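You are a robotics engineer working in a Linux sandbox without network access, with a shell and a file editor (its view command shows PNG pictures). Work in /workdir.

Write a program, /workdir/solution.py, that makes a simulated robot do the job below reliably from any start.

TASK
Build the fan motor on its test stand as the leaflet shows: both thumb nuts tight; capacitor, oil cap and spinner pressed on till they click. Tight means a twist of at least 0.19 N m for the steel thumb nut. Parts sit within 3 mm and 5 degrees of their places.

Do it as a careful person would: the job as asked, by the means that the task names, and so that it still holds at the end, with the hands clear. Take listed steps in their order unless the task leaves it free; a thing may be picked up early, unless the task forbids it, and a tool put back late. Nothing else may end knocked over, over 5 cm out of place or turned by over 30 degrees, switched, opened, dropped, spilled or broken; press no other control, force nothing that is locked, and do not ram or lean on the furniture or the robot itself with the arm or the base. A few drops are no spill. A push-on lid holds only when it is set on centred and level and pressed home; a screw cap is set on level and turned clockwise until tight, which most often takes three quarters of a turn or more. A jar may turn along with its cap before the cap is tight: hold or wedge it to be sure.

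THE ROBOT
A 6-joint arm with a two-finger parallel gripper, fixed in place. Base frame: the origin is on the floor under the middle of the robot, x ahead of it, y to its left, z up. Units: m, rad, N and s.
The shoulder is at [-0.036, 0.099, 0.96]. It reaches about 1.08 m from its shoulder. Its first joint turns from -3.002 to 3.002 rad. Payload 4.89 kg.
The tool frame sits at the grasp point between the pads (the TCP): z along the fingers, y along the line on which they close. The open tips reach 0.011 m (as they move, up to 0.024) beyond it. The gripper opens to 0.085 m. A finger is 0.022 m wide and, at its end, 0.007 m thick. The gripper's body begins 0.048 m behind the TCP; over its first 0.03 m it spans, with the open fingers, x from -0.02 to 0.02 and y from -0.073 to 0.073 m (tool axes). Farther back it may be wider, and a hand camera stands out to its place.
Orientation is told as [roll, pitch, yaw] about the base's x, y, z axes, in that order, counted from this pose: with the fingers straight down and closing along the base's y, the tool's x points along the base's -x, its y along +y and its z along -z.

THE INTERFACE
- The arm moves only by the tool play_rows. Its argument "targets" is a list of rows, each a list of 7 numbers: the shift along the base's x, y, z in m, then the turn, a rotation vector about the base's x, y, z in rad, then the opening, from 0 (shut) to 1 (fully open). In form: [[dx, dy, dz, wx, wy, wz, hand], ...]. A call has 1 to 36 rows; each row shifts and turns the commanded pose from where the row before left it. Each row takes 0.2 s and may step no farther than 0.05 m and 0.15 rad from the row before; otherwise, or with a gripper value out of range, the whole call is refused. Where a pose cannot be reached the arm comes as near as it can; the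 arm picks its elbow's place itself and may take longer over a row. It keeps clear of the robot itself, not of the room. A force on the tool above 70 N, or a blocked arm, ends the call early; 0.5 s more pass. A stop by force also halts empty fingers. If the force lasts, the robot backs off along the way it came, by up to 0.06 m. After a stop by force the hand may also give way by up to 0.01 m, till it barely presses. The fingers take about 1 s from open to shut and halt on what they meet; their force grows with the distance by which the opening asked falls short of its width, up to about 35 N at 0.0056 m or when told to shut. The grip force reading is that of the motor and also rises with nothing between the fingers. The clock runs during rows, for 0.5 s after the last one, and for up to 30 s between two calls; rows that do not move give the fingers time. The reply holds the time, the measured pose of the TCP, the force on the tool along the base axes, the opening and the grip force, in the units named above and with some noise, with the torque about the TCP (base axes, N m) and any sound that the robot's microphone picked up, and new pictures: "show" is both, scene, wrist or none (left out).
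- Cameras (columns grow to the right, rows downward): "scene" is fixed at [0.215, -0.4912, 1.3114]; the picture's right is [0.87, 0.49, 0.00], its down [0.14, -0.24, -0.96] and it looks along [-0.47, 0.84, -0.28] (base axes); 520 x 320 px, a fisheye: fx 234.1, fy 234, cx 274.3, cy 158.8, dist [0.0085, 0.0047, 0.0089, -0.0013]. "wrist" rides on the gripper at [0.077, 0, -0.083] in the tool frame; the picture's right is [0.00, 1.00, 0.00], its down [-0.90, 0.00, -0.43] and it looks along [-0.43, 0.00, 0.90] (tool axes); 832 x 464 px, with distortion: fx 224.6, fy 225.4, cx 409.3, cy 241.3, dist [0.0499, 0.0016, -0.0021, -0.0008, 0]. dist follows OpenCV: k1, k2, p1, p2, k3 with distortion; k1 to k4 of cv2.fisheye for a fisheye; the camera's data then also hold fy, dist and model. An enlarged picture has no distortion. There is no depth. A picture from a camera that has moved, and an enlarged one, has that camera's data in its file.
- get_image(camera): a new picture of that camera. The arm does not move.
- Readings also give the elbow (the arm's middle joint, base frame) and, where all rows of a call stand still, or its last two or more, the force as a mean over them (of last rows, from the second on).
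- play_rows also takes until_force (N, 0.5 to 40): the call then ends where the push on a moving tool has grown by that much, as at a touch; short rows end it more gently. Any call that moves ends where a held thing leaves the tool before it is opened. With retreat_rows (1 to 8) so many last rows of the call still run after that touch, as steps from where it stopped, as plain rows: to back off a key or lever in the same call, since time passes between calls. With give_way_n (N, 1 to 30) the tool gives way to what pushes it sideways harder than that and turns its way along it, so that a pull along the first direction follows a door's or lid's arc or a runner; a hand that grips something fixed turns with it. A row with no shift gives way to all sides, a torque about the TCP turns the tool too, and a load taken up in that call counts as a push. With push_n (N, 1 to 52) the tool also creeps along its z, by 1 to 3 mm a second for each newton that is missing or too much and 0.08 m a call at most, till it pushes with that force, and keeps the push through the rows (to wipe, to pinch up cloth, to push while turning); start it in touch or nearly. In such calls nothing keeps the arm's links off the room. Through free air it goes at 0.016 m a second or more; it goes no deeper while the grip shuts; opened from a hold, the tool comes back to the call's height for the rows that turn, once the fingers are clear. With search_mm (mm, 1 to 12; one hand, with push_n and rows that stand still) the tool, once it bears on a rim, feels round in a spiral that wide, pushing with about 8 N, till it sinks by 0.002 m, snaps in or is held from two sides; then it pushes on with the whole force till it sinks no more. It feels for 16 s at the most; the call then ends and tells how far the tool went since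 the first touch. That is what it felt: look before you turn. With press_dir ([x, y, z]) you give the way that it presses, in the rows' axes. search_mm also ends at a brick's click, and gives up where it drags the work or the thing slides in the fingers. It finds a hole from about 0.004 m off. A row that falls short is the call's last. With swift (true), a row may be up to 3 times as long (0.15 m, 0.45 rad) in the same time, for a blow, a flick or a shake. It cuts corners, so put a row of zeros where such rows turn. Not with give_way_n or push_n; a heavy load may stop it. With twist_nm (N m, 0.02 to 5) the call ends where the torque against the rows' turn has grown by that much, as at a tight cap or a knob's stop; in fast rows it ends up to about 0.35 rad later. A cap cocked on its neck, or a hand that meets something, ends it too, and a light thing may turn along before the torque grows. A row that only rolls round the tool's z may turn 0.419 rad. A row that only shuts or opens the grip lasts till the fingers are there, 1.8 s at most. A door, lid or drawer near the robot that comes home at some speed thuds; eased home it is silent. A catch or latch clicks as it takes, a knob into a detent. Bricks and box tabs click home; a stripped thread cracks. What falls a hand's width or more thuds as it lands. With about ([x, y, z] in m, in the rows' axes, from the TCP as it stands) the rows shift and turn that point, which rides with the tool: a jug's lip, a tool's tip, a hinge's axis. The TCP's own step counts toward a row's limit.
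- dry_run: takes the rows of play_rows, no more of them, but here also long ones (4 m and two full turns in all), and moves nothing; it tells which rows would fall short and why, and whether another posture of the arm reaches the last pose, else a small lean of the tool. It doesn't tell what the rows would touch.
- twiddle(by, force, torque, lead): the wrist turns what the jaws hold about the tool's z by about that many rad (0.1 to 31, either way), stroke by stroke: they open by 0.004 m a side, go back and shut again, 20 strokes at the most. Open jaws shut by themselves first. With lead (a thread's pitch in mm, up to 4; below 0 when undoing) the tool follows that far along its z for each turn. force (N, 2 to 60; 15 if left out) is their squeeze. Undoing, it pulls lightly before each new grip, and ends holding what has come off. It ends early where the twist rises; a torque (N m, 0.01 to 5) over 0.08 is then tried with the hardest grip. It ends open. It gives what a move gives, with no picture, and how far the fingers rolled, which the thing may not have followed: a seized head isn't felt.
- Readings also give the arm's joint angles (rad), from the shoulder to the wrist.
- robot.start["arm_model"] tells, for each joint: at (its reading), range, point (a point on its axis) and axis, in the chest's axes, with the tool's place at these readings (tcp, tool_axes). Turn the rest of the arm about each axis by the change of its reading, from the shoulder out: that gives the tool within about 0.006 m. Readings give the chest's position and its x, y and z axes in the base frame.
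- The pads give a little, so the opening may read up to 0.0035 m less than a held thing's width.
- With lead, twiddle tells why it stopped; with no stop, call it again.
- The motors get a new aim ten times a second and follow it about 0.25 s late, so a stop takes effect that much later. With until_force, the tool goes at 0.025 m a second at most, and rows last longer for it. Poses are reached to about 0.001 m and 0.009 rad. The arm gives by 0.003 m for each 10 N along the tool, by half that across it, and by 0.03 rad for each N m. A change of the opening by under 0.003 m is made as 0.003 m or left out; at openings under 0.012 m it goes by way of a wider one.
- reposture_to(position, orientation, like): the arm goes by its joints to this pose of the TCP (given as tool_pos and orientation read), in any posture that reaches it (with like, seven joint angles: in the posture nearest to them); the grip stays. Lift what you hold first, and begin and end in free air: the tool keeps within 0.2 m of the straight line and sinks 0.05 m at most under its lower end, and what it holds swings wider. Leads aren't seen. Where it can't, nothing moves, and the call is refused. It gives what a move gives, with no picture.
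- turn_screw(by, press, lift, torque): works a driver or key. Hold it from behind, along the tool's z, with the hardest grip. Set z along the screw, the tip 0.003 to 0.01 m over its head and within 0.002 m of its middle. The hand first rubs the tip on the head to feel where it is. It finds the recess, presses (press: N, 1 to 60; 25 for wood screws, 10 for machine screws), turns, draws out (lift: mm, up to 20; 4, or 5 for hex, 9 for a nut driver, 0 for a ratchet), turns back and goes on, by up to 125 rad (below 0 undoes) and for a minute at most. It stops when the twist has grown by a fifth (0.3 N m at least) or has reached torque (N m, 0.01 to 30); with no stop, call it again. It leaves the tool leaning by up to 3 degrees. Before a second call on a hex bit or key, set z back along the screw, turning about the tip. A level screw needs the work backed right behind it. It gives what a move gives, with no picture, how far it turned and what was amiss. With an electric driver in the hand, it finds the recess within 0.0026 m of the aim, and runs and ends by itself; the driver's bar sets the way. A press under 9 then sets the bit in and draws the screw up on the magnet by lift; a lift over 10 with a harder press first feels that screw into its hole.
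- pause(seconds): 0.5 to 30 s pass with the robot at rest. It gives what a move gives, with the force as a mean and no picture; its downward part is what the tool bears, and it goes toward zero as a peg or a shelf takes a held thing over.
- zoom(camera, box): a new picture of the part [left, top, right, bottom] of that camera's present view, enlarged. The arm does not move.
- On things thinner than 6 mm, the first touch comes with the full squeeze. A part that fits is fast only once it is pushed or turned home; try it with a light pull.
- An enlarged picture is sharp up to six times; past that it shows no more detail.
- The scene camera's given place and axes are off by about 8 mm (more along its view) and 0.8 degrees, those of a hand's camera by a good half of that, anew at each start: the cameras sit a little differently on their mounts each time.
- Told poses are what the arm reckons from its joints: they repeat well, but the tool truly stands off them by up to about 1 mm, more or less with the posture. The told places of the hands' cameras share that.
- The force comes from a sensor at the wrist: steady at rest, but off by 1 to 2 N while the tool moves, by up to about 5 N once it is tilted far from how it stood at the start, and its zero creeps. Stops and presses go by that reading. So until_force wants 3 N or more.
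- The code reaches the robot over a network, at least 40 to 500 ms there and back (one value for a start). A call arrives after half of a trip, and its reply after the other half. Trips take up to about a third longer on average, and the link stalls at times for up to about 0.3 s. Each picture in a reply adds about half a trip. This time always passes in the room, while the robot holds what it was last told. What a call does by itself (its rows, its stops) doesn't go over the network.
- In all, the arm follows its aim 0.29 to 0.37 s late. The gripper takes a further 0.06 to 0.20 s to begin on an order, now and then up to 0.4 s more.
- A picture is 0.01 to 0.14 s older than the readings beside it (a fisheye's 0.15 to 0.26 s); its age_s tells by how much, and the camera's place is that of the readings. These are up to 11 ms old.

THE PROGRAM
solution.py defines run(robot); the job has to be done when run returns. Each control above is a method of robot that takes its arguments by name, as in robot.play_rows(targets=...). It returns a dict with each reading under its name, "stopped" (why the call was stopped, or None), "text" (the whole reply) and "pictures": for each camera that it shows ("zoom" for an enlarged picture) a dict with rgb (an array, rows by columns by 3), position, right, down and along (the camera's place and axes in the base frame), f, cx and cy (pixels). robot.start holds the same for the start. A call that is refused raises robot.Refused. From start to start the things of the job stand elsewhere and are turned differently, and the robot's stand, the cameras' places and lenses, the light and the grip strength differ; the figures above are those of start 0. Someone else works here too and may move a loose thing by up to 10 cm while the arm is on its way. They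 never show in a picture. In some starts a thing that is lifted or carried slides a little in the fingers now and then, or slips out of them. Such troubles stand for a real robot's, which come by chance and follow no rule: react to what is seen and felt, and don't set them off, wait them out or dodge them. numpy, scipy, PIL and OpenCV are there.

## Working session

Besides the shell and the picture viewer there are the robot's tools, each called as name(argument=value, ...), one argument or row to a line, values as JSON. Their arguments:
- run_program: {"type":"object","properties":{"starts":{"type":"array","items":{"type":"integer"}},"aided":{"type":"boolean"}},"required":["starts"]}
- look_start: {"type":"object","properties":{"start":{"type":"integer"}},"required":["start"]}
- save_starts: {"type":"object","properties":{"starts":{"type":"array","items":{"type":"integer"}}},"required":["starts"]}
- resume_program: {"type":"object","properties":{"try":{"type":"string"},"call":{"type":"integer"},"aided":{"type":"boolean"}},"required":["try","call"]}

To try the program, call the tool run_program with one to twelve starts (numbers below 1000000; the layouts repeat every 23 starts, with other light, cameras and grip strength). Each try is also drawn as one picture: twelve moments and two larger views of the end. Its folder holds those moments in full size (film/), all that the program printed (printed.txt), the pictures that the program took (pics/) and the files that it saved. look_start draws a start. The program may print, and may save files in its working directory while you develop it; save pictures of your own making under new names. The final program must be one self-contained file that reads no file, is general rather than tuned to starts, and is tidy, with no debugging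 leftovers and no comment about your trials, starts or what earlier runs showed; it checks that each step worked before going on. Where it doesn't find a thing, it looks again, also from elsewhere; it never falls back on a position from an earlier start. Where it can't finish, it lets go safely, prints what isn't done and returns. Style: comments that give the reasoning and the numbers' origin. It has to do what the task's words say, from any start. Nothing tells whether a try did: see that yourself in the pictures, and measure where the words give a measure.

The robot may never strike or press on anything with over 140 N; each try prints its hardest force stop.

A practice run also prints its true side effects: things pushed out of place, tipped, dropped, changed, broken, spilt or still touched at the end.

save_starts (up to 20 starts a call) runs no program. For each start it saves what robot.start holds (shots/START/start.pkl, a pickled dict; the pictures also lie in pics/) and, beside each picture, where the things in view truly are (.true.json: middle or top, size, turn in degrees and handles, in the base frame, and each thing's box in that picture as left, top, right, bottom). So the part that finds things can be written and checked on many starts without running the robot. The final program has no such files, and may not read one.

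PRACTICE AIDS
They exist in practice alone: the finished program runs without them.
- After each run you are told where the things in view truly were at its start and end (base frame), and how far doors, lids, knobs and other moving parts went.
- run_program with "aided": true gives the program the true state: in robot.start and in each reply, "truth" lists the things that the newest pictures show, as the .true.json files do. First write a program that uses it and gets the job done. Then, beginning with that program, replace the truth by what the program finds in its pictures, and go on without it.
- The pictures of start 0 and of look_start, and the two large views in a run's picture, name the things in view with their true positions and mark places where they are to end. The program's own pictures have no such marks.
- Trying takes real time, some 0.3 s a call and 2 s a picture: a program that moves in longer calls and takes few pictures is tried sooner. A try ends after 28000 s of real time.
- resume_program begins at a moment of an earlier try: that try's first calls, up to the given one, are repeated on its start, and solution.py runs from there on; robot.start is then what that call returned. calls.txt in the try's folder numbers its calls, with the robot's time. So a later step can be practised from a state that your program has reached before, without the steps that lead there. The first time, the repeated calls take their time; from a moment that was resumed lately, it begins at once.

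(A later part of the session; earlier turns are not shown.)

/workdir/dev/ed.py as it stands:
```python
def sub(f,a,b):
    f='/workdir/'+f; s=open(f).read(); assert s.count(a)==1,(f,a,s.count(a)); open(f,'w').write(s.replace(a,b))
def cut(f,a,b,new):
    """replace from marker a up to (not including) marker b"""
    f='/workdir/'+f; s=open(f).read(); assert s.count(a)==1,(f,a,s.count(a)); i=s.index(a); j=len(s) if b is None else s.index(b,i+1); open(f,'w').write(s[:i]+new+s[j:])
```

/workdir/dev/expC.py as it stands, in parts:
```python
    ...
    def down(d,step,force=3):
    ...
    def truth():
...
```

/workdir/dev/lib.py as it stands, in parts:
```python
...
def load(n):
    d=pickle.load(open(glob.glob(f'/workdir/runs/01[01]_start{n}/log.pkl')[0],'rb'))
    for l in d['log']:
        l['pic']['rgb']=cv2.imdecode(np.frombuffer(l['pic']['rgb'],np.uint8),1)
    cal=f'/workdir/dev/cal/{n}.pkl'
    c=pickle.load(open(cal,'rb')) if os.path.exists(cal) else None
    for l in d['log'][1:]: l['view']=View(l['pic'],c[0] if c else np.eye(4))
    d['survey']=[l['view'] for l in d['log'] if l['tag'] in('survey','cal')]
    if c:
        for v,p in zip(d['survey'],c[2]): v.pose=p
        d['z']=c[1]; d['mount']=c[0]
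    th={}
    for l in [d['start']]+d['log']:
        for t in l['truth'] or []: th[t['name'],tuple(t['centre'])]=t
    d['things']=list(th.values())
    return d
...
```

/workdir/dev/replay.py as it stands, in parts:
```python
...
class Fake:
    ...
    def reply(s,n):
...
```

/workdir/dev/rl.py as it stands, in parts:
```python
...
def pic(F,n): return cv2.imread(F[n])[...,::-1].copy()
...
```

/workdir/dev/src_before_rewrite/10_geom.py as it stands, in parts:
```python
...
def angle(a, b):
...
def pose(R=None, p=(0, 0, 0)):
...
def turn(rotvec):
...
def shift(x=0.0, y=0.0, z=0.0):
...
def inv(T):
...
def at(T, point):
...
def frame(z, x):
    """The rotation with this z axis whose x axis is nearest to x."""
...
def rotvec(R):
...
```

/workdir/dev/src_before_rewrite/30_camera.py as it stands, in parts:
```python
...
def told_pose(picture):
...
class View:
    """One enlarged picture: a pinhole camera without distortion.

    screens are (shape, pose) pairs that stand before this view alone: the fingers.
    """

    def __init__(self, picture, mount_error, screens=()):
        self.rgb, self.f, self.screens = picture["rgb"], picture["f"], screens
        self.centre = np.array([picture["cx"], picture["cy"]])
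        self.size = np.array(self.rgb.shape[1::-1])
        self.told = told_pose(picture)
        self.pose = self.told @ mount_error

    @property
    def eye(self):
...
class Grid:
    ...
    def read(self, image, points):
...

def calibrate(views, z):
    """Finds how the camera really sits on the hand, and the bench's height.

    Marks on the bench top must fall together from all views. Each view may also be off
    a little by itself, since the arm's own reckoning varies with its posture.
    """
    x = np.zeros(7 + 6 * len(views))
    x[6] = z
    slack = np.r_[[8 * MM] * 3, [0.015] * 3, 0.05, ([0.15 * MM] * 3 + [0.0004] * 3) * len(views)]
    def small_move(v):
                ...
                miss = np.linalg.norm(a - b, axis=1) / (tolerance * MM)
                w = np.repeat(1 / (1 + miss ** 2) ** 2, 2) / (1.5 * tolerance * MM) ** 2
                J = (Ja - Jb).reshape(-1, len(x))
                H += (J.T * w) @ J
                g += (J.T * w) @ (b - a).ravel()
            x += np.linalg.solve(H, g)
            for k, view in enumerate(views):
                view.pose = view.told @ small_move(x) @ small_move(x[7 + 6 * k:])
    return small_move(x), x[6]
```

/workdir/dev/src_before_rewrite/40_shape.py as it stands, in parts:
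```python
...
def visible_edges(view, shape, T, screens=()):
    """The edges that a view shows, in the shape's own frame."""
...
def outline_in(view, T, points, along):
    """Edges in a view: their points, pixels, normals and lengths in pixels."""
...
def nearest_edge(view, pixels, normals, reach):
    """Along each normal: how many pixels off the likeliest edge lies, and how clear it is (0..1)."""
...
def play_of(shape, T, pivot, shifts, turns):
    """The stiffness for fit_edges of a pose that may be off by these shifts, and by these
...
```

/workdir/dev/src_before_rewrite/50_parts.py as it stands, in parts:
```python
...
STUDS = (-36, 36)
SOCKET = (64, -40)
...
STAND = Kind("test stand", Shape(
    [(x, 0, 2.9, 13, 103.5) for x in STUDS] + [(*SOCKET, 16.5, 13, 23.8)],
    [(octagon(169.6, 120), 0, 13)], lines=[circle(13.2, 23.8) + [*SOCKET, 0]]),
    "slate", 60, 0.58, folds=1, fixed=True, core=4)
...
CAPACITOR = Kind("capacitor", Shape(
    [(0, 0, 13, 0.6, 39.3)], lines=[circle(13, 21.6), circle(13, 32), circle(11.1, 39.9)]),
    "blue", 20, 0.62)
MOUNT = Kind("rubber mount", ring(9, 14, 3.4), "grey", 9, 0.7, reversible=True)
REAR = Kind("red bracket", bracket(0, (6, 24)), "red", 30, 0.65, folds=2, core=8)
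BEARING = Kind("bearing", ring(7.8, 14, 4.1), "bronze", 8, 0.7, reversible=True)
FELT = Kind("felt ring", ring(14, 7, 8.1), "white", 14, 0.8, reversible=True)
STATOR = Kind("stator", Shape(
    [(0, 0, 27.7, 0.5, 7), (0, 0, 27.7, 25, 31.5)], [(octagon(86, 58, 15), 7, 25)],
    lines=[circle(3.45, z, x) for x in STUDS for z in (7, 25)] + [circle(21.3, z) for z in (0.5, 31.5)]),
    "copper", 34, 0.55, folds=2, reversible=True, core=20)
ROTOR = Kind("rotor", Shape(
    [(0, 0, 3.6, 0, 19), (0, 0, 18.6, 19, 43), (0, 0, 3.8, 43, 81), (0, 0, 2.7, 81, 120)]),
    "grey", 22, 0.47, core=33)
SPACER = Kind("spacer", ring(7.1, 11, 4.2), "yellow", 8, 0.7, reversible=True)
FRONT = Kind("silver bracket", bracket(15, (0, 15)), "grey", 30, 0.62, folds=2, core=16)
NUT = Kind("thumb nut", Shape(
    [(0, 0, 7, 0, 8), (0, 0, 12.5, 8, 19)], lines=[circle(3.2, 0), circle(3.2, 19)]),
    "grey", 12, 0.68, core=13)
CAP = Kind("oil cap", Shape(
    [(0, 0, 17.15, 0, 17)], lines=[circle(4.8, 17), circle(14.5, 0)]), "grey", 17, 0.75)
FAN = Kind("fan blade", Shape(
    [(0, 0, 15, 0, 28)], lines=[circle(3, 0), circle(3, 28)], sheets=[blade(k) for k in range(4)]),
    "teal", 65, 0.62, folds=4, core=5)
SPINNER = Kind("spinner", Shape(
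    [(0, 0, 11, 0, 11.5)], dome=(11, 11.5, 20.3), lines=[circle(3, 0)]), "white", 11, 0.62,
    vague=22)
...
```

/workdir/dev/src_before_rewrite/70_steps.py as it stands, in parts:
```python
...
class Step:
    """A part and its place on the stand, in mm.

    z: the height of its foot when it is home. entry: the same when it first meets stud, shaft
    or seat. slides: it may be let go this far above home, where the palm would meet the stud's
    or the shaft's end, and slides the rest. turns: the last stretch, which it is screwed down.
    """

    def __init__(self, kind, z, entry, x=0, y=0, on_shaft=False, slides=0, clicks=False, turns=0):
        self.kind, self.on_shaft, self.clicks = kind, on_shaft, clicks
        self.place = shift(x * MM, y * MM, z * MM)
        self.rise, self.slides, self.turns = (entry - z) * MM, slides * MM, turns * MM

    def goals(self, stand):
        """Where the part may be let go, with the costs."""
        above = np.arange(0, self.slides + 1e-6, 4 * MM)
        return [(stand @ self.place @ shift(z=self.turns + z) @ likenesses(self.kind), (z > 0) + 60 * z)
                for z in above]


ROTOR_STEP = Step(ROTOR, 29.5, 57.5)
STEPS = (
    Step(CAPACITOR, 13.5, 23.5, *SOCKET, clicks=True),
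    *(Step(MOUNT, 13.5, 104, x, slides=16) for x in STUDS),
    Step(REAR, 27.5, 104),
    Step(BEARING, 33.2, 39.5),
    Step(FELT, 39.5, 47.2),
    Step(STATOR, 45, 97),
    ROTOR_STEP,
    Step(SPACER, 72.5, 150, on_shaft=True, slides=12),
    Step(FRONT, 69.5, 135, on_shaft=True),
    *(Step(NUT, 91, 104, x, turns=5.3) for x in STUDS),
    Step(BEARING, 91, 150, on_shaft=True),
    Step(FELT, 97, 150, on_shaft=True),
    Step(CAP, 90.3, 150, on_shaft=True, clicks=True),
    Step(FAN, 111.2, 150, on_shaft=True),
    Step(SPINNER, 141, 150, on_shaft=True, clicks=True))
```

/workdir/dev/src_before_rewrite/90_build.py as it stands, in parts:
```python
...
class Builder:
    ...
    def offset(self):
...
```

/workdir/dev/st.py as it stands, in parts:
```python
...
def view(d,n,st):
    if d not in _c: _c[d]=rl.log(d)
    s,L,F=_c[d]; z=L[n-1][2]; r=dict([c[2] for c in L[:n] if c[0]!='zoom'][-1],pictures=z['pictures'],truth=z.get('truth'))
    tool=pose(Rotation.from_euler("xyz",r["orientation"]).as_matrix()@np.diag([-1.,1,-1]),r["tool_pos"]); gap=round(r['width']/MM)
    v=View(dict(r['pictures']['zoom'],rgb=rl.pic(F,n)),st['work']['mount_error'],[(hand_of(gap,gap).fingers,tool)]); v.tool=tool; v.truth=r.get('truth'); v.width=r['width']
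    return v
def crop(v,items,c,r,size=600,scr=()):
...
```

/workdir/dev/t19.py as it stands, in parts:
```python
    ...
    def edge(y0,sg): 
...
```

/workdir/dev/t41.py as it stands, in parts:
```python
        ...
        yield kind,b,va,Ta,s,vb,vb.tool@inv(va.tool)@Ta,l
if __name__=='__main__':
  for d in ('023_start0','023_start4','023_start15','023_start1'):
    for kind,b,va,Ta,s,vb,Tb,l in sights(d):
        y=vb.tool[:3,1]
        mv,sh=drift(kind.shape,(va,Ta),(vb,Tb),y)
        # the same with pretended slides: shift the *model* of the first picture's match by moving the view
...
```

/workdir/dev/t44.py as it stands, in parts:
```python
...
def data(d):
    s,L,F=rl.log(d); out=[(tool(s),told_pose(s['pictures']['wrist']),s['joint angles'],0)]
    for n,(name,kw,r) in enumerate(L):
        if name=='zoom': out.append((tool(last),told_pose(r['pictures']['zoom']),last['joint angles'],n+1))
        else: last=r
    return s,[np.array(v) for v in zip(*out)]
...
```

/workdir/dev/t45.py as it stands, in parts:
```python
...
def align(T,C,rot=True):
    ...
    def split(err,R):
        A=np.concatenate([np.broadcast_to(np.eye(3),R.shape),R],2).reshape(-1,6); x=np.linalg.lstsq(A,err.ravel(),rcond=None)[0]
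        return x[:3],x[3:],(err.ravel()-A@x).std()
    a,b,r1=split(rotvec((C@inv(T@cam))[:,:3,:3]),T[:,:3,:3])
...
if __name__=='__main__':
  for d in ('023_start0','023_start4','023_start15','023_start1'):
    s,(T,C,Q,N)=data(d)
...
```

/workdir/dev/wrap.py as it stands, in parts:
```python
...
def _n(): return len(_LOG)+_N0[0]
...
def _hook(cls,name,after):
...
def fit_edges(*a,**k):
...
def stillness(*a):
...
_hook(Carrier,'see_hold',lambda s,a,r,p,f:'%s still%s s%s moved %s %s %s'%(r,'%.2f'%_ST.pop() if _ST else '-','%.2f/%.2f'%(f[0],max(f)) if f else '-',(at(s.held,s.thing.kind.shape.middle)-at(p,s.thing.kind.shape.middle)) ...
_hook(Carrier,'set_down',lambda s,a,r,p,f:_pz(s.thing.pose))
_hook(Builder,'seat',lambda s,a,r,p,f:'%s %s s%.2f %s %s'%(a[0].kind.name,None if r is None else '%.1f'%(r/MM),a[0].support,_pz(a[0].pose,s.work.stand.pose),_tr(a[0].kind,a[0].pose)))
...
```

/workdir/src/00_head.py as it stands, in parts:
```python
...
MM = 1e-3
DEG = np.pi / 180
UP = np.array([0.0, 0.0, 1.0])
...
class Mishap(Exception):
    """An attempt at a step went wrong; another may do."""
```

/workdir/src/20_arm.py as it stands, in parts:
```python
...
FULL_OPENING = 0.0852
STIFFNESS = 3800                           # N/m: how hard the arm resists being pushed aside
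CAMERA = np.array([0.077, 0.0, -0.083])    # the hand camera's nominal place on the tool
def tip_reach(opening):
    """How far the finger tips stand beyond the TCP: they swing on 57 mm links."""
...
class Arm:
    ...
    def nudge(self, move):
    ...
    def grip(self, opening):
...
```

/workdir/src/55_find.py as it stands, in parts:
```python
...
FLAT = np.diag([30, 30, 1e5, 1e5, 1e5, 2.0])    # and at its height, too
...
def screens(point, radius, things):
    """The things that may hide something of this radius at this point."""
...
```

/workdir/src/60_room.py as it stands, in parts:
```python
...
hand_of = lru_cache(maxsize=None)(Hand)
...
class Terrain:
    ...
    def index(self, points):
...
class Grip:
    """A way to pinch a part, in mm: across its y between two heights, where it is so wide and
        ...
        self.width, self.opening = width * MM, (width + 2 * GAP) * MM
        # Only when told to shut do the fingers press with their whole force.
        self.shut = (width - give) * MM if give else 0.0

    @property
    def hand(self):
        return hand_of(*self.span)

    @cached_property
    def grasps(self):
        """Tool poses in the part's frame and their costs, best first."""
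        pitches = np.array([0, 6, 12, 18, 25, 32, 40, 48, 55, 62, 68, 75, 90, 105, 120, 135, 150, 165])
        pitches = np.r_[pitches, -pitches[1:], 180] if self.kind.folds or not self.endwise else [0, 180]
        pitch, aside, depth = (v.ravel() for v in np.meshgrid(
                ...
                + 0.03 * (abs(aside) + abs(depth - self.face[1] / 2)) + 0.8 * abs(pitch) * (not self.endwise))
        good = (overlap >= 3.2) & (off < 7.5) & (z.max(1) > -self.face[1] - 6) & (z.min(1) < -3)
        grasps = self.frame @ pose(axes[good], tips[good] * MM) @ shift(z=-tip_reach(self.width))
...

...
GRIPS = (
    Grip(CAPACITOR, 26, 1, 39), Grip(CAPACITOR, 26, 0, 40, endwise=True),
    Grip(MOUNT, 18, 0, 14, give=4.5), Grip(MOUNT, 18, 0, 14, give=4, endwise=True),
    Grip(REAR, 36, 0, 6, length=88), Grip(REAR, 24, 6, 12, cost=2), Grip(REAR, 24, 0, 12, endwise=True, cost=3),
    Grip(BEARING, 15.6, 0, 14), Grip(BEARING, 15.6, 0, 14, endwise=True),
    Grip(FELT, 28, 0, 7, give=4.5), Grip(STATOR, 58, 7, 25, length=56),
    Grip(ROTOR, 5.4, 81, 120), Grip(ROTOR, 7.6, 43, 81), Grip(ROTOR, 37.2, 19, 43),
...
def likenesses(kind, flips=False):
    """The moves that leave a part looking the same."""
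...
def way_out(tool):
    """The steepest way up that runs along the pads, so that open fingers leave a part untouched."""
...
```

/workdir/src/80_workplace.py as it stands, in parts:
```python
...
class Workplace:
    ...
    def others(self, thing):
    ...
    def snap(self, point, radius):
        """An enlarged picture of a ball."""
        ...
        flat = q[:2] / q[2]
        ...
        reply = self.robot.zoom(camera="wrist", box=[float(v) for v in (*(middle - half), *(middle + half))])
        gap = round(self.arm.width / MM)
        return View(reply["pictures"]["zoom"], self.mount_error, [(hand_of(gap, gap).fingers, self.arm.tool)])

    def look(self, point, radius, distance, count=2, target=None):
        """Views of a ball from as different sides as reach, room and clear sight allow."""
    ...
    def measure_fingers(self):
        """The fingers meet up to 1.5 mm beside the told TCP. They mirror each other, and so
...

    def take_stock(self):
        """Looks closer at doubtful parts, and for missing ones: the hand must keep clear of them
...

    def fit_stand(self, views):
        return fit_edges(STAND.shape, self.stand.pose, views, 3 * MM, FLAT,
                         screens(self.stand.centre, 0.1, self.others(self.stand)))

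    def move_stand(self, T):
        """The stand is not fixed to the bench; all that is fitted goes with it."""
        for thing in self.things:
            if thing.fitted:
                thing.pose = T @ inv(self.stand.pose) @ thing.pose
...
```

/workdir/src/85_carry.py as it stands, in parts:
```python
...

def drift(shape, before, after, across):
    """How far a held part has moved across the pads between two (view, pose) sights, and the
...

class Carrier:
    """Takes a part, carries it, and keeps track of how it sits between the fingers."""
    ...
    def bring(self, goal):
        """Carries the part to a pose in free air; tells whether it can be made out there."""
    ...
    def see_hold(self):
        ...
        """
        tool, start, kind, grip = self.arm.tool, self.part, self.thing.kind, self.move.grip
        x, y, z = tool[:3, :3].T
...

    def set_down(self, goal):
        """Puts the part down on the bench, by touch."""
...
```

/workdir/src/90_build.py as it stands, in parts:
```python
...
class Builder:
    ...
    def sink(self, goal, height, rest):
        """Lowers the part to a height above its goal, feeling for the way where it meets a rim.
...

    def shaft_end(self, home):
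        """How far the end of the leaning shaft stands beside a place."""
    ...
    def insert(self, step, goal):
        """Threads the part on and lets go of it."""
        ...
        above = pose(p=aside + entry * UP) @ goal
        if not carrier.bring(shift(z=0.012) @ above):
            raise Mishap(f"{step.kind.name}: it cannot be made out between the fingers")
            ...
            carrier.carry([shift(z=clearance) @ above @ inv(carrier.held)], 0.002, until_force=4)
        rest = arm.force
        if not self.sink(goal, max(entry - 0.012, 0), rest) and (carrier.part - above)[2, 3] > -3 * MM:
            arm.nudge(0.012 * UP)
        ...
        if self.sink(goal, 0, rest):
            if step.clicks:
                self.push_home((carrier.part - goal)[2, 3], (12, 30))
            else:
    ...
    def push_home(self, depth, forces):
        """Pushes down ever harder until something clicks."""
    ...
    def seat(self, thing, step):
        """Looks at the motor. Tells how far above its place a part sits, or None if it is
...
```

```bash
cd /workdir/dev && cat > t46.py <<'EOF'
from t45 import *
import lib,inspect
src=open('/workdir/src/30_camera.py').read(); i=src.index('def calibrate')
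exec(src[i:].replace("return small_move(x), x[6]","return x").replace('def calibrate','def cal2'))
# nominal camera over all layouts
for n in range(0,23,1):
    d=pickle.load(open(glob.glob(f'/workdir/runs/01[01]_start{n}/log.pkl')[0],'rb'))
    if n==0: print(d['log'][3].keys())
    break
for d in ('023_start0','023_start4','023_start15','023_start1'):
    s,(T,C,Q,N)=data(d); _,L,F=rl.log(d); sel=(N<=50); a,e,cam,r=align(T[sel],C[sel],False)
    for mode in ('told','corrected','tool'):
        vs=[]
        for t,c,n in list(zip(T[sel],C[sel],N[sel]))[2:]:
            v=View(dict(L[n-1][2]['pictures']['zoom'],rgb=rl.pic(F,n)),np.eye(4))
            v.told=v.pose={'told':c,'corrected':pose(turn(-a)@c[:3,:3],c[:3,3]-e),'tool':t@cam}[mode]; vs.append(v)
        x=cal2(vs,.76); pv=x[7:].reshape(-1,6)*1e3
        print(d,mode,'mount',x[:6]*1e3,'z %.2f'%(x[6]*1e3),'per view',pv.std(0))
EOF
export OMP_NUM_THREADS=1; time python3 t46.py
```

```text
dict_keys(['tag', 'pic', 'tool', 'width', 'truth'])
023_start0 told mount [-3.38  2.14 -1.28  4.1  -9.71  4.04] z 760.61 per view [0.07 0.06 0.09 0.18 0.19 0.24]
023_start0 corrected mount [-3.74  2.34 -1.04  5.23 -8.09  3.77] z 760.22 per view [0.06 0.06 0.05 0.14 0.13 0.12]
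023_start0 tool mount [-3.82  2.5  -1.07  5.65 -7.62  3.67] z 760.33 per view [0.07 0.09 0.06 0.28 0.2  0.29]
023_start4 told mount [-3.64  5.23 -6.13 -1.69 -3.31  2.75] z 760.30 per view [0.05 0.03 0.03 0.08 0.16 0.08]
023_start4 corrected mount [-3.71  5.03 -6.24 -2.29 -3.6   3.59] z 759.83 per view [0.05 0.04 0.03 0.1  0.15 0.09]
023_start4 tool mount [-3.84  5.23 -6.39 -1.99 -2.76  2.97] z 759.89 per view [0.06 0.05 0.04 0.14 0.16 0.1 ]
023_start15 told mount [ 2.84 -2.19 -4.56 -1.87 -0.35  1.43] z 760.61 per view [0.05 0.05 0.05 0.14 0.14 0.12]
023_start15 corrected mount [ 2.98 -1.99 -4.3  -0.67 -0.69  1.16] z 760.10 per view [0.05 0.06 0.05 0.15 0.15 0.08]
023_start15 tool mount [ 2.95 -2.18 -4.31 -0.92 -0.95  1.34] z 760.09 per view [0.09 0.11 0.05 0.27 0.28 0.26]
023_start1 told mount [-2.88  2.45 -4.49  4.28  3.84  3.9 ] z 760.69 per view [0.06 0.05 0.04 0.14 0.18 0.09]
023_start1 corrected mount [-2.95  2.54 -4.42  4.71  3.71  4.55] z 759.83 per view [0.06 0.05 0.05 0.14 0.17 0.08]
023_start1 tool mount [-2.76  2.52 -4.67  4.25  3.    4.57] z 759.94 per view [0.07 0.06 0.05 0.17 0.19 0.18]
real	4m38.943s
user	4m36.270s
sys	0m3.864s
```

```bash
cd /workdir/dev && cat > t47.py <<'EOF'
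from t45 import *
for n in range(23):
    d=pickle.load(open(glob.glob(f'/workdir/runs/01[01]_start{n}/log.pkl')[0],'rb'))
    T=np.array([l['tool'] for l in d['log']]); C=np.array([told_pose(l['pic']) for l in d['log']])
    a,e,cam,r=align(T,C,False); print(n,len(T),'a',a*1e3,'e',e*1e3,'c',cam[:3,3]*1e3,'pitch %.2f'%np.degrees(np.arctan2(-cam[0,2],cam[2,2])),'res %.2f'%(r*1e3))
EOF
export OMP_NUM_THREADS=1; python3 t47.py
```

```text
0 49 a [-0.52  3.67  0.74] e [-0.2   0.8   0.67] c [ 76.94   0.12 -82.82] pitch 25.51 res 0.21
1 49 a [-0.16  1.08 -1.4 ] e [-0.88 -0.83  0.63] c [ 76.88   0.05 -82.94] pitch 25.49 res 0.21
2 53 a [ 1.36  1.45 -0.12] e [ 1.1  -0.95  0.58] c [ 76.78   0.01 -83.06] pitch 25.47 res 0.19
3 49 a [ 0.46 -0.16 -1.02] e [-0.95  0.93  0.75] c [ 76.82   0.01 -82.89] pitch 25.48 res 0.17
4 49 a [ 0.32  0.34 -1.01] e [0.37 1.01 0.52] c [ 76.82  -0.07 -83.03] pitch 25.49 res 0.20
5 49 a [-1.28 -0.73 -1.69] e [ 0.83 -0.97  0.51] c [ 76.78   0.09 -83.1 ] pitch 25.48 res 0.24
6 49 a [ 1.32  1.44 -0.54] e [1.24 0.11 0.82] c [ 76.9    0.02 -82.74] pitch 25.48 res 0.20
7 53 a [1.2  1.16 0.98] e [-0.6  -0.71  0.45] c [ 76.74   0.08 -82.65] pitch 25.50 res 0.21
8 49 a [ 0.59 -0.52  0.38] e [1.05 0.39 0.34] c [ 76.88  -0.   -83.17] pitch 25.49 res 0.25
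9 49 a [ 1.46 -0.52 -0.79] e [-1.32  0.19  0.66] c [ 76.86   0.02 -83.02] pitch 25.50 res 0.18
10 49 a [-1.8   1.29 -0.63] e [-0.87  0.92  0.54] c [ 76.87   0.1  -83.04] pitch 25.50 res 0.19
11 49 a [ 0.95  0.07 -0.54] e [-0.58 -0.98  0.5 ] c [ 76.92  -0.02 -83.05] pitch 25.48 res 0.24
12 49 a [ 0.89 -0.62  1.88] e [-0.65 -0.8   0.43] c [ 76.76  -0.05 -83.05] pitch 25.48 res 0.18
13 49 a [ 0.01 -0.16 -1.93] e [ 0.17 -0.93  0.23] c [ 76.87   0.01 -83.18] pitch 25.50 res 0.18
14 49 a [-0.51  0.5  -0.48] e [-0.44  0.89  0.47] c [ 76.88   0.07 -83.05] pitch 25.48 res 0.16
15 49 a [-1.52  0.86 -0.26] e [ 0.08 -1.22  0.58] c [ 76.83  -0.06 -82.97] pitch 25.49 res 0.21
16 51 a [-0.17 -1.14 -0.76] e [1.02 0.16 0.68] c [ 76.95   0.   -82.79] pitch 25.50 res 0.19
17 53 a [ 1.23 -0.37  0.54] e [-0.73  0.89  0.35] c [ 76.87   0.12 -83.22] pitch 25.49 res 0.19
18 49 a [ 0.35 -0.62 -2.21] e [ 0.93 -0.18  0.11] c [ 76.78   0.02 -83.41] pitch 25.49 res 0.21
19 49 a [ 0.02 -0.56 -0.63] e [-0.82  0.56  0.48] c [ 76.85   0.03 -82.98] pitch 25.49 res 0.17
20 49 a [-0.42  1.13  0.15] e [ 0.02 -1.03  0.39] c [ 76.83   0.01 -83.11] pitch 25.47 res 0.20
21 49 a [ 1.54 -0.56 -0.04] e [ 0.34 -0.97  0.35] c [ 76.85  -0.01 -83.14] pitch 25.48 res 0.16
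22 49 a [-0.81 -1.36 -2.62] e [ 1.2  -0.62  0.84] c [ 76.89   0.   -82.83] pitch 25.50 res 0.18
```

```bash
cd /workdir
grep -n "finger_offset\|self.camera\|CAMERA\|measure_fingers" src/*.py dev/wrap.py dev/st.py dev/t27.py | cut -c1-150
```

```text
src/20_arm.py:5:CAMERA = np.array([0.077, 0.0, -0.083])    # the hand camera's nominal place on the tool
src/80_workplace.py:6:    return pose(axes, point - axes @ (distance * unit([-np.tan(pitch), np.tan(side), 1]) + CAMERA))
src/80_workplace.py:16:        self.camera = inv(self.arm.tool) @ told_pose(self.lens)
src/80_workplace.py:20:        self.finger_offset = 0.0
src/80_workplace.py:67:        q = at(inv(self.arm.tool @ self.camera), point)
src/80_workplace.py:83:        sights = at(poses, CAMERA) - point
src/80_workplace.py:120:            view = self.overlook(T, at(T @ self.camera, UP), 0.92)
src/80_workplace.py:157:    def measure_fingers(self):
src/80_workplace.py:165:        self.finger_offset = (np.convolve(steps, steps)[440:561].argmax() - 60) * 0.05 * MM
src/85_carry.py:38:        grasp = inv(move.start) @ move.pick @ shift(y=-work.finger_offset)
src/90_build.py:96:        tips = [pose(turn([0, np.pi + lean, 0])) @ shift(11 * MM * np.sign(lean), -work.finger_offset, -tip_reach(0))
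src/90_build.py:115:        poses = home @ spin(-np.arange(48) * 7.5 * DEG)[:, None] @ grasps @ shift(y=-self.work.finger_offset)
src/90_build.py:272:        builder.work.measure_fingers()
dev/wrap.py:48:_hook(Workplace,'measure_fingers',lambda s,a,r,p,f:'%.2f'%(s.finger_offset/MM))
dev/wrap.py:69:        work={a:getattr(w,a) for a in('camera','mount_error','bench','finger_offset','cast')},lens=dict(w.lens,rgb=w.lens['rgb'].shape)
```

```bash
cd /workdir && python3 - <<'EOF'
import sys; sys.path.insert(0,'/workdir/dev')
from ed import *
sub('src/20_arm.py','''CAMERA = np.array([0.077, 0.0, -0.083])    # the hand camera's nominal place on the tool
''','''# The hand camera's nominal pose on the tool, from the robot's description.
CAMERA = pose(frame([-0.43, 0, 0.9016], [0, 1, 0]), [0.077, 0, -0.083])
''')
sub('src/20_arm.py','STIFFNESS = 3800                           # N/m','STIFFNESS = 3800    # N/m')
sub('src/80_workplace.py','np.tan(side), 1]) + CAMERA))','np.tan(side), 1]) + CAMERA[:3, 3]))')
sub('src/80_workplace.py','''        self.camera = inv(self.arm.tool) @ told_pose(self.lens)
        self.mount_error = np.eye(4)
''','''        self.mount_error, self.biases = np.eye(4), []
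''')
sub('src/80_workplace.py','''        self.finger_offset = 0.0
''','')
sub('src/80_workplace.py','''        q = at(inv(self.arm.tool @ self.camera), point)''','''        due = self.arm.tool @ CAMERA
        q = at(inv(due), point)''')
cut('src/80_workplace.py','''        gap = round(self.arm.width / MM)''','''    def look(''','''        picture, gap = reply["pictures"]["zoom"], round(self.arm.width / MM)
        # The camera's told pose is the steadier one, but it stands off the tool's by about 1 mm
        # and 2 mrad in the base frame. The mean over all pictures takes that out.
        told = told_pose(picture)
        self.biases.append([(told - due)[:3, 3], rotvec((told @ inv(due))[:3, :3])])
        offset, skew = np.mean(self.biases, 0)
        told = pose(turn(-skew) @ told[:3, :3], told[:3, 3] - offset)
        return View(picture, told, self.mount_error, [(hand_of(gap, gap).fingers, told @ inv(CAMERA))])

''')
sub('src/80_workplace.py','sights = at(poses, CAMERA) - point','sights = (poses @ CAMERA)[:, :3, 3] - point')
sub('src/80_workplace.py','at(T @ self.camera, UP)','at(T @ CAMERA, UP)')
cut('src/80_workplace.py','    def measure_fingers','    def take_stock','')
sub('src/85_carry.py',' @ move.pick @ shift(y=-work.finger_offset)',' @ move.pick')
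sub('src/90_build.py','shift(11 * MM * np.sign(lean), -work.finger_offset, -tip_reach(0))','shift(11 * MM * np.sign(lean), 0, -tip_reach(0))')
sub('src/90_build.py',' @ grasps @ shift(y=-self.work.finger_offset)',' @ grasps')
sub('src/90_build.py','''        builder.work.measure_fingers()
''','')
sub('src/30_camera.py','''    screens are (shape, pose) pairs that stand before this view alone: the fingers.
    """

    def __init__(self, picture, mount_error, screens=()):''','''    told is the camera's pose if it sat on the hand as it should. screens are (shape, pose)
    pairs that stand before this view alone: the fingers.
    """

    def __init__(self, picture, told, mount_error, screens=()):''')
sub('src/30_camera.py','''        self.told = told_pose(picture)
        self.pose = self.told @ mount_error''','''        self.told, self.pose = told, told @ mount_error''')
sub('dev/lib.py',"View(l['pic'],c[0]","View(l['pic'],told_pose(l['pic']),c[0]")
sub('dev/wrap.py',"""_hook(Workplace,'measure_fingers',lambda s,a,r,p,f:'%.2f'%(s.finger_offset/MM))
""","")
sub('dev/wrap.py',"('camera','mount_error','bench','finger_offset','cast')","('biases','mount_error','bench','cast')")
cut('dev/st.py',"    tool=pose(Rot","    return v","""    told=told_pose(r['pictures']['zoom']); gap=round(r['width']/MM)
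    if 'biases' in st['work']: offset,skew=np.mean(st['work']['biases'],0); told=pose(turn(-skew)@told[:3,:3],told[:3,3]-offset)
    tool=told@inv(CAMERA)
    v=View(dict(r['pictures']['zoom'],rgb=rl.pic(F,n)),told,st['work']['mount_error'],[(hand_of(gap,gap).fingers,tool)]); v.tool=tool; v.truth=r.get('truth'); v.width=r['width']
""")
EOF
grep -n "View(" src/*.py; cd dev; export OMP_NUM_THREADS=1; python3 -c "
from lib import *
print(CAMERA, np.degrees(np.arctan2(.43,.9016)))"; python3 t41.py
```

```text
src/80_workplace.py:79:        return View(picture, told, self.mount_error, [(hand_of(gap, gap).fingers, told @ inv(CAMERA))])
[[ 0.     -0.9026 -0.4305  0.077 ]
 [ 1.      0.      0.      0.    ]
 [ 0.     -0.4305  0.9026 -0.083 ]
 [ 0.      0.      0.      1.    ]] 25.497870095275744
start0 76 capacitor s0.00 drift 0.00 share 0.00 fake [0. 0. 0. 0.] 0.57
start0 98 capacitor s0.37 drift 0.00 share 0.74 fake [0.59 0.65 0.58 0.6 ] 0.39
start0 140 rubber mount s0.86 drift 0.25 share 0.93 fake [0.29 0.45 0.43 0.6 ] 0.37
start0 181 rubber mount s0.59 drift 0.00 share 1.12 fake [0.21 0.21 0.25 0.46] 0.80
start0 231 red bracket s0.80 drift 0.00 share 1.12 fake [0.3  0.18 0.2  0.24] 0.95
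start0 270 bearing s0.76 drift 0.00 share 1.14 fake [0.38 0.17 0.47 0.39] 0.96
start0 306 felt ring s0.77 drift 0.00 share 1.17 fake [0.32 0.35 0.48 0.53] 0.99
start0 357 stator s0.58 drift 0.00 share 1.06 fake [0.28 0.36 0.49 0.4 ] 0.30
start0 391 rotor s0.50 drift 0.00 share 0.91 fake [0.34 0.23 0.19 0.16] 0.11
start0 440 spacer s0.86 drift 0.00 share 1.11 fake [0.34 0.33 0.59 0.27] 0.53
start0 493 silver bracket s0.62 drift 0.00 share 0.84 fake [0.29 0.2  0.18 0.25] 0.10
start0 528 thumb nut s0.82 drift 0.00 share 1.10 fake [0.38 0.15 0.38 0.3 ] 0.92
start0 684 thumb nut s0.87 drift 0.00 share 1.16 fake [0.33 0.12 0.4  0.38] 1.00
start0 850 bearing s0.83 drift 0.00 share 1.13 fake [0.31 0.09 0.31 0.2 ] 0.21
start0 885 felt ring s0.80 drift 0.00 share 1.16 fake [0.37 0.23 0.38 0.49] 0.10
start0 926 oil cap s0.78 drift 0.00 share 1.16 fake [0.39 0.3  0.36 0.43] 0.04
start0 959 fan blade s0.67 drift 0.00 share 0.91 fake [0.39 0.42 0.4  0.4 ] 0.50
start0 995 spinner s0.68 drift 0.00 share 1.11 fake [0.37 0.19 0.52 0.28] 0.20
start4 76 capacitor s0.28 drift 0.00 share 0.81 fake [0.45 0.39 0.49 0.49] 0.36
start4 108 rubber mount s0.80 drift 0.00 share 1.13 fake [0.36 0.43 0.35 0.56] 0.97
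start4 145 rubber mount s0.68 drift 0.00 share 1.14 fake [0.36 0.51 0.44 0.39] 0.50
start4 181 red bracket s0.75 drift 0.00 share 1.07 fake [0.36 0.21 0.41 0.28] 0.18
start4 218 bearing s0.85 drift 0.00 share 1.14 fake [0.29 0.38 0.37 0.23] 0.23
start4 288 felt ring s0.75 drift 0.00 share 1.06 fake [0.4  0.46 0.45 0.56] 0.10
start4 365 felt ring s0.50 drift 0.00 share 0.99 fake [0.39 0.38 0.51 0.58] 0.24
start4 396 stator s0.59 drift 0.00 share 1.07 fake [0.28 0.37 0.47 0.38] 0.27
start4 436 rotor s0.53 drift 0.00 share 0.95 fake [0.37 0.22 0.32 0.28] 0.16
start4 482 spacer s0.66 drift 0.00 share 1.13 fake [0.29 0.42 0.44 0.28] 0.93
start4 517 silver bracket s0.64 drift 0.00 share 0.93 fake [0.42 0.33 0.21 0.51] 0.16
start4 555 thumb nut s0.82 drift 0.00 share 1.17 fake [0.33 0.38 0.37 0.32] 0.04
start4 709 thumb nut s0.84 drift 0.00 share 1.14 fake [0.36 0.43 0.47 0.4 ] 0.20
start4 863 bearing s0.85 drift 0.00 share 1.16 fake [0.26 0.25 0.56 0.23] 0.35
start4 900 felt ring s0.71 drift 0.00 share 1.11 fake [0.39 0.47 0.43 0.49] 0.30
start4 980 oil cap s0.83 drift 0.00 share 1.16 fake [0.31 0.41 0.4  0.43] 0.17
start4 1014 fan blade s0.64 drift 0.00 share 0.93 fake [0.39 0.37 0.44 0.3 ] 0.78
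start4 1050 spinner s0.74 drift 0.00 share 1.15 fake [0.34 0.42 0.42 0.55] 0.98
start15 77 capacitor s0.38 drift 0.00 share 0.76 fake [0.47 0.35 0.56 0.48] 0.50
start15 132 capacitor s0.79 drift 0.00 share 1.11 fake [0.51 0.33 0.52 0.46] 0.83
start15 164 rubber mount s0.85 drift 0.00 share 1.10 fake [0.34 0.41 0.33 0.38] 0.33
start15 201 rubber mount s0.91 drift 0.00 share 1.16 fake [0.36 0.31 0.37 0.53] 0.22
start15 276 red bracket s0.82 drift 0.00 share 1.12 fake [0.35 0.18 0.28 0.26] 0.38
start15 310 bearing s0.82 drift 0.00 share 1.10 fake [0.36 0.19 0.4  0.2 ] 0.88
start15 362 felt ring s0.74 drift 0.00 share 1.16 fake [0.38 0.32 0.29 0.64] 0.36
start15 400 stator s0.50 drift 0.00 share 1.07 fake [0.33 0.31 0.43 0.43] 0.39
start15 437 rotor s0.58 drift 0.00 share 0.96 fake [0.33 0.2  0.21 0.19] 0.89
start15 469 spacer s0.74 drift 0.00 share 1.16 fake [0.44 0.28 0.62 0.45] 0.99
start15 544 thumb nut s0.85 drift 0.00 share 1.17 fake [0.35 0.17 0.46 0.42] 0.99
start15 698 thumb nut s0.86 drift 0.00 share 1.14 fake [0.35 0.47 0.4  0.39] 0.10
start15 852 bearing s0.74 drift 0.00 share 1.15 fake [0.37 0.19 0.33 0.26] 0.15
start15 898 felt ring s0.77 drift 0.00 share 1.18 fake [0.39 0.43 0.32 0.5 ] 0.86
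start15 941 oil cap s0.80 drift 0.00 share 1.16 fake [0.4  0.4  0.33 0.46] 0.29
start15 973 fan blade s0.62 drift 0.50 share 0.45 fake [0.38 0.42 0.34 0.26] 0.26
start15 1008 spinner s0.70 drift 0.00 share 1.07 fake [0.4  0.18 0.39 0.52] 0.26
start1 83 capacitor s0.76 drift 0.00 share 0.97 fake [0.53 0.58 0.59 0.46] 0.39
start1 116 rubber mount s0.77 drift 0.00 share 1.15 fake [0.29 0.32 0.35 0.36] 0.56
start1 150 rubber mount s0.70 drift 0.00 share 1.13 fake [0.41 0.2  0.53 0.33] 0.17
```

```bash
cd /workdir && python3 - <<'EOF'
import sys; sys.path.insert(0,'/workdir/dev')
from ed import *
cut('src/85_carry.py','def drift(','class Carrier','''def stillness(shape, before, after):
    """The share of a held part's edges that two (view, pose) sights show in the same place."""
    edges, found = visible_edges(before[0], shape, before[1]), []
    if len(edges[0]) < 8:
        return 0.0
    for view, T in (before, after):
        points, pixels, normals, length = outline_in(view, T, *edges)
        scale = view.scale(points)
        off, clear = nearest_edge(view, pixels, normals, int(1 * MM * scale.mean()) + 1)
        found.append((off / scale, clear))
    (first, clear), (second, still_clear) = found
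    # Between the pads a part can only move up or down in the picture. An edge that has faded
    # tells little, since light and background change on the way.
    weight = clear * length * abs(normals[:, 1])
    return weight @ (still_clear * (abs(first - second) < 0.3 * MM)) / max(weight @ (0.8 * still_clear + 0.2), 1e-9)


''')
cut('src/85_carry.py','''        tool, start, kind, grip = self.arm.tool''','''    def set_down''','''        kind, grip = self.thing.kind, self.move.grip
        view = self.work.snap(at(self.part, kind.shape.middle), kind.shape.radius + 0.014)
        tool, squash = view.told @ inv(CAMERA), grip.squash(self.arm.width)
        start, pivot = tool @ self.held @ squash, at(tool, [0, 0, tip_reach(grip.width) - 5 * MM])
        (x, y, z), down = tool[:3, :3].T, -way_out(tool)
        if self.sight and stillness(kind.shape, self.sight, (view, start)) > 0.6:
            return True

        def fit(slide, pitch, shifts, turns):
            T = pose(turn(pitch * DEG * y), pivot + slide * MM * down) @ shift(*-pivot) @ start
            turns = np.array(turns + [2 * T[:3, 2]] * (not grip.length)) * DEG
            return fit_edges(kind.shape, T, [view], 2.5 * MM,
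                             play_of(kind.shape, T, pivot, np.array([0.3 * y, *shifts]) * MM, turns))

        support = 0
        if not self.sight:
            lay_askew = angle(self.move.start[:3, 2], UP) > 1e-3
            T, support = fit(0, 0, [0.4 * x, 0.3 * z], [(2.5 if lay_askew else 0.7) * y, 0.7 * x])
        if support < 0.5 * kind.clear:
            # A plain slide under its weight is likelier than a turn, which has to fit clearly better.
            slid = [fit(slide, 0, [0.2 * x, 2 * down], [y, x]) for slide in (0, 3, 6, 9, 13)]
            turned = [fit(slide, pitch, [x, z, 2 * down], [5 * y, 3 * x])
                      for slide in (0, 3, 6, 10) for pitch in (0, -8, 8, -18, 18)]
            T, support = max(slid + [(T, support - 0.08) for T, support in turned], key=lambda found: found[1])
        if support > 0.45 * kind.clear:
            self.held, self.sight = inv(tool) @ T @ inv(squash), (view, T)
        return support > 0.45 * kind.clear

''')
sub('src/60_room.py','''    @cached_property
    def grasps(self):''','''    def squash(self, opening):
        """How the part is deformed between the pads, which sink into a soft one by 0.5 mm."""
        narrowed = min((opening + 0.5 * MM) / self.width, 1) if self.shut else 1
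        return self.frame @ np.diag([1, narrowed, 1, 1]) @ inv(self.frame)

    @cached_property
    def grasps(self):''')
sub('src/60_room.py','''        good = (overlap >= 3.2) &''','''        # Pads that barely overlap a soft part ride up over its edge.
        good = (overlap >= (5.2 if self.shut else 3.2)) &''')
sub('src/60_room.py','Grip(FELT, 28, 0, 7, give=4.5)','Grip(FELT, 28, 0, 7, give=4)')
cut('src/70_steps.py','''    z: the height''',None,'''    z: the height of its foot when it is home. entry: the same when it first meets stud, shaft
    or seat. guide: the kind of part that centres it at home. slides: it may be let go this far
    above home, where the hand would meet something, and slides the rest. turns: the last
    stretch, which it is screwed down.
    """

    def __init__(self, kind, z, entry, x=0, y=0, on_shaft=False, guide=None, slides=0, clicks=False, turns=0):
        self.kind, self.on_shaft, self.guide, self.clicks = kind, on_shaft, guide, clicks
        self.place = shift(x * MM, y * MM, z * MM)
        self.rise, self.slides, self.turns = (entry - z) * MM, slides * MM, turns * MM

    def goals(self, stand):
        """Where the part may be let go, with the costs."""
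        above = np.linspace(0, self.slides, int(np.ceil(self.slides / (4 * MM))) + 1)
        return [(stand @ self.place @ shift(z=self.turns + z) @ likenesses(self.kind), (z > 0) + 60 * z)
                for z in above]


ROTOR_STEP = Step(ROTOR, 29.5, 57.5, guide=FELT)
STEPS = (
    Step(CAPACITOR, 13.5, 23.5, *SOCKET, clicks=True),
    *(Step(MOUNT, 13.5, 104, x, slides=16) for x in STUDS),
    Step(REAR, 27.5, 104),
    Step(BEARING, 33.2, 39.5, guide=REAR),
    Step(FELT, 39.5, 47.2, guide=BEARING, slides=2.5),
    Step(STATOR, 45, 97),
    ROTOR_STEP,
    Step(SPACER, 72.5, 150, on_shaft=True, slides=12),
    Step(FRONT, 69.5, 135, on_shaft=True),
    *(Step(NUT, 91, 104, x, turns=5.3) for x in STUDS),
    Step(BEARING, 91, 150, on_shaft=True, guide=FRONT),
    Step(FELT, 97, 150, on_shaft=True, guide=BEARING, slides=2.5),
    Step(CAP, 90.3, 150, on_shaft=True, guide=FELT, clicks=True),
    Step(FAN, 111.2, 150, on_shaft=True, guide=ROTOR),
    Step(SPINNER, 141, 150, on_shaft=True, guide=ROTOR, clicks=True))


''')
cut('src/90_build.py','''    def shaft_end''','''        if not carrier.bring(shift(z=0.012)''','''    def beside(self, kind, home):
        """How far beside a place the top of the uppermost fitted part of a kind was seen:
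        the play of all the fits below it adds up to a millimetre and more."""
        tops = [at(thing.pose, kind.shape.height * UP) for thing in self.work.things
                if thing.fitted and thing.kind is kind]
        return (max(tops, key=lambda top: top[2]) - home[:3, 3]) * [1, 1, 0] if tops else np.zeros(3)

    def insert(self, step, goal):
        """Threads the part on and lets go of it."""
        arm, work, carrier = self.arm, self.work, self.carrier
        home = work.stand.pose @ step.place
        entry = step.rise - (goal - home)[2, 3]
        above = pose(p=self.beside(ROTOR if step.on_shaft else step.guide, home) + entry * UP) @ goal
        goal = pose(p=self.beside(step.guide, home)) @ goal
''')
cut('src/90_build.py','''        rest = arm.force
        if not self.sink(goal, max''','''            if step.clicks:
                self.push_home((carrier''','''        # A catch begins to resist up to 3 mm above home.
        rest, floor = arm.force, 3 * MM * step.clicks
        if not self.sink(goal, max(entry - 0.012, floor), rest) and (carrier.part - above)[2, 3] > -3 * MM:
            arm.nudge(0.012 * UP)
            raise Mishap(f"{step.kind.name}: it does not go on")
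        if np.linalg.norm((goal - above)[:2, 3]) > 0.4 * MM:
            # Once it is over the end of the shaft, the part draws the shaft upright.
            arm.nudge((goal - carrier.part)[:3, 3] * [1, 1, 0])
        if self.sink(goal, floor, rest):
''')
cut('src/80_workplace.py','''    def fit_stand''','''    def move_stand''','''    def fit_stand(self, views):
        T, support = fit_edges(STAND.shape, self.stand.pose, views, 3 * MM, FLAT,
                               screens(self.stand.centre, 0.1, self.others(self.stand)))
        # The fan's blades are no screens, yet they hide some two fifths of the stand's edges.
        under_fan = any(t.kind is FAN and np.linalg.norm((t.centre - T[:3, 3])[:2]) < 0.05 for t in self.things)
        return T, support / (0.6 if under_fan else 1)

''')
s=open('/workdir/dev/t41.py').read()
i=s.index("        y=vb.tool[:3,1]\n")
s=s[:i]+'''        out.append([stillness(kind.shape,(va,Ta),(vb,pose(p=dz*MM*vb.pose[:3,1])@Tb)) for dz in (0,.6,1,2,4)])
        if out[-1][0]<.8 or max(out[-1][1:])>.5: print(d[4:],b,kind.name,np.round(out[-1],2))
'''
s=s.replace("if __name__=='__main__':","out=[]\nif __name__=='__main__':")
open('/workdir/dev/t41.py','w').write(s)
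EOF
cd dev; export OMP_NUM_THREADS=1; python3 t41.py; cat t27.py
```

```text
start0 76 capacitor [0. 0. 0. 0. 0.]
start0 98 capacitor [0.57 0.44 0.19 0.47 0.34]
start0 391 rotor [0.76 0.18 0.15 0.13 0.1 ]
start0 493 silver bracket [0.7  0.14 0.12 0.08 0.11]
start0 959 fan blade [0.77 0.26 0.21 0.35 0.06]
start4 76 capacitor [0.58 0.3  0.22 0.27 0.3 ]
start4 365 felt ring [0.79 0.13 0.11 0.22 0.39]
start4 1014 fan blade [0.78 0.18 0.26 0.32 0.13]
start15 77 capacitor [0.54 0.33 0.22 0.31 0.29]
start15 973 fan blade [0.34 0.24 0.27 0.17 0.16]
from draw import *
def desc(m,kin):
    if m is None: return 'None'
    G=inv(m.start)@m.pick
    return 'c%.1f w%.0f phi%.0f pick %.0f place %.0f'%(m.cost,m.grip.width/MM,angle(G[:3,2],-UP)/DEG,angle(m.pick[:3,2],-UP)/DEG,angle(m.place[:3,2],-UP)/DEG)
def world(n):
    f=f'dev/cal/ground{n}.pkl'; cast,k=known_of(n)
    st=pickle.load(open(f'shots/{n}/start.pkl','rb')); kin=Kinematics(st)
    if os.path.exists(f):
        g=Ground.__new__(Ground); g.__dict__=pickle.load(open(f,'rb')); g.grid=Grid(k[0].pose[:3,3]-.62,k[0].pose[:3,3]+.62,1.5*MM)
    else:
        d=load(n); g=Ground(kin,Search(d['survey'],d['z'],cast,k),k[0].pose[:3,3]); pickle.dump({a:b for a,b in g.__dict__.items() if a!='grid'},open(f,'wb'))
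    return kin,g,k
if __name__=='__main__':
  for n in [int(a) for a in sys.argv[1:]]:
    kin,g,k=world(n); S=k[0].pose; done=[]; t0=time.time(); out=[]
    for step in STEPS:
        c=[t for t in k if t.kind is step.kind and t not in done]
        if not c: out.append('%s missing'%step.kind.name); k.append(Thing(step.kind,S@step.place)); done.append(k[-1]); continue
        th=c[0]
        for a in range(4):
            t1=time.time(); ter=Terrain(kin,g,[t for t in k if t is not th])
            m,direct=plan(ter,th,step.goals(S),step.rise-step.turns+.008)
            info='%s r%.2f tilt%.0f: %s t%.0f'%(th.kind.name,np.linalg.norm((th.centre-kin.base)[:2]),angle(th.pose[:3,2],UP)/DEG,desc(m,kin),time.time()-t1)
            if not direct:
                tl=angle(m.goal[:3,2],UP)/DEG; out.append(info+' STAGE %.0f'%tl); th.pose=m.goal if tl>30 else shift(*m.goal[:2,3],g.level)
            else:
                if m is None or m.cost>9 or angle(m.place[:3,2],-UP)>.9 or angle(m.pick[:3,2],-UP)>.9: out.append(info+(' FAIL' if m is None else ''))
                break
        th.pose=S@step.place; done.append(th)
    print(n,'t%.0f'%(time.time()-t0)); print('\n'.join('    '+o for o in out),flush=True)
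```

```bash
cd /workdir && python3 - <<'EOF'
import sys; sys.path.insert(0,'/workdir/dev')
from ed import *
sub('src/85_carry.py','(view, start)) > 0.6:','(view, start)) > 0.5:')
sub('dev/wrap.py',"_hook(Carrier,'set_down'","""_HOLDS=[]; _sh=Carrier.see_hold
def _sh2(s):
    pre=s.held.copy(); first=s.sight is None; r=_sh(s)
    _HOLDS.append(dict(call=_n(),first=first,pre=pre,post=s.held.copy(),grip=GRIPS.index(s.move.grip),start=s.move.start,ok=r)); _pk.dump(_HOLDS,open('holds.pkl','wb')); return r
Carrier.see_hold=_sh2
_hook(Carrier,'set_down'""")
sub('dev/t27.py',"if m is None or m.cost>9 or","if m is None or m.cost>9 or th.kind is FELT and m.cost>5.5 or")
EOF
export OMP_NUM_THREADS=1 OPENBLAS_NUM_THREADS=1; (python3 dev/t27.py 0 1 2 3 4 5 6 7 8 9 10 > /tmp/a.txt 2>&1 &  python3 dev/t27.py 11 12 13 14 15 16 17 18 19 20 21 22 > /tmp/b.txt 2>&1; wait); cat /tmp/a.txt /tmp/b.txt
```

```text
Still running in the background as job /tmp/bash_jobs.1000/94f6a17041fb (pid 7249).
```

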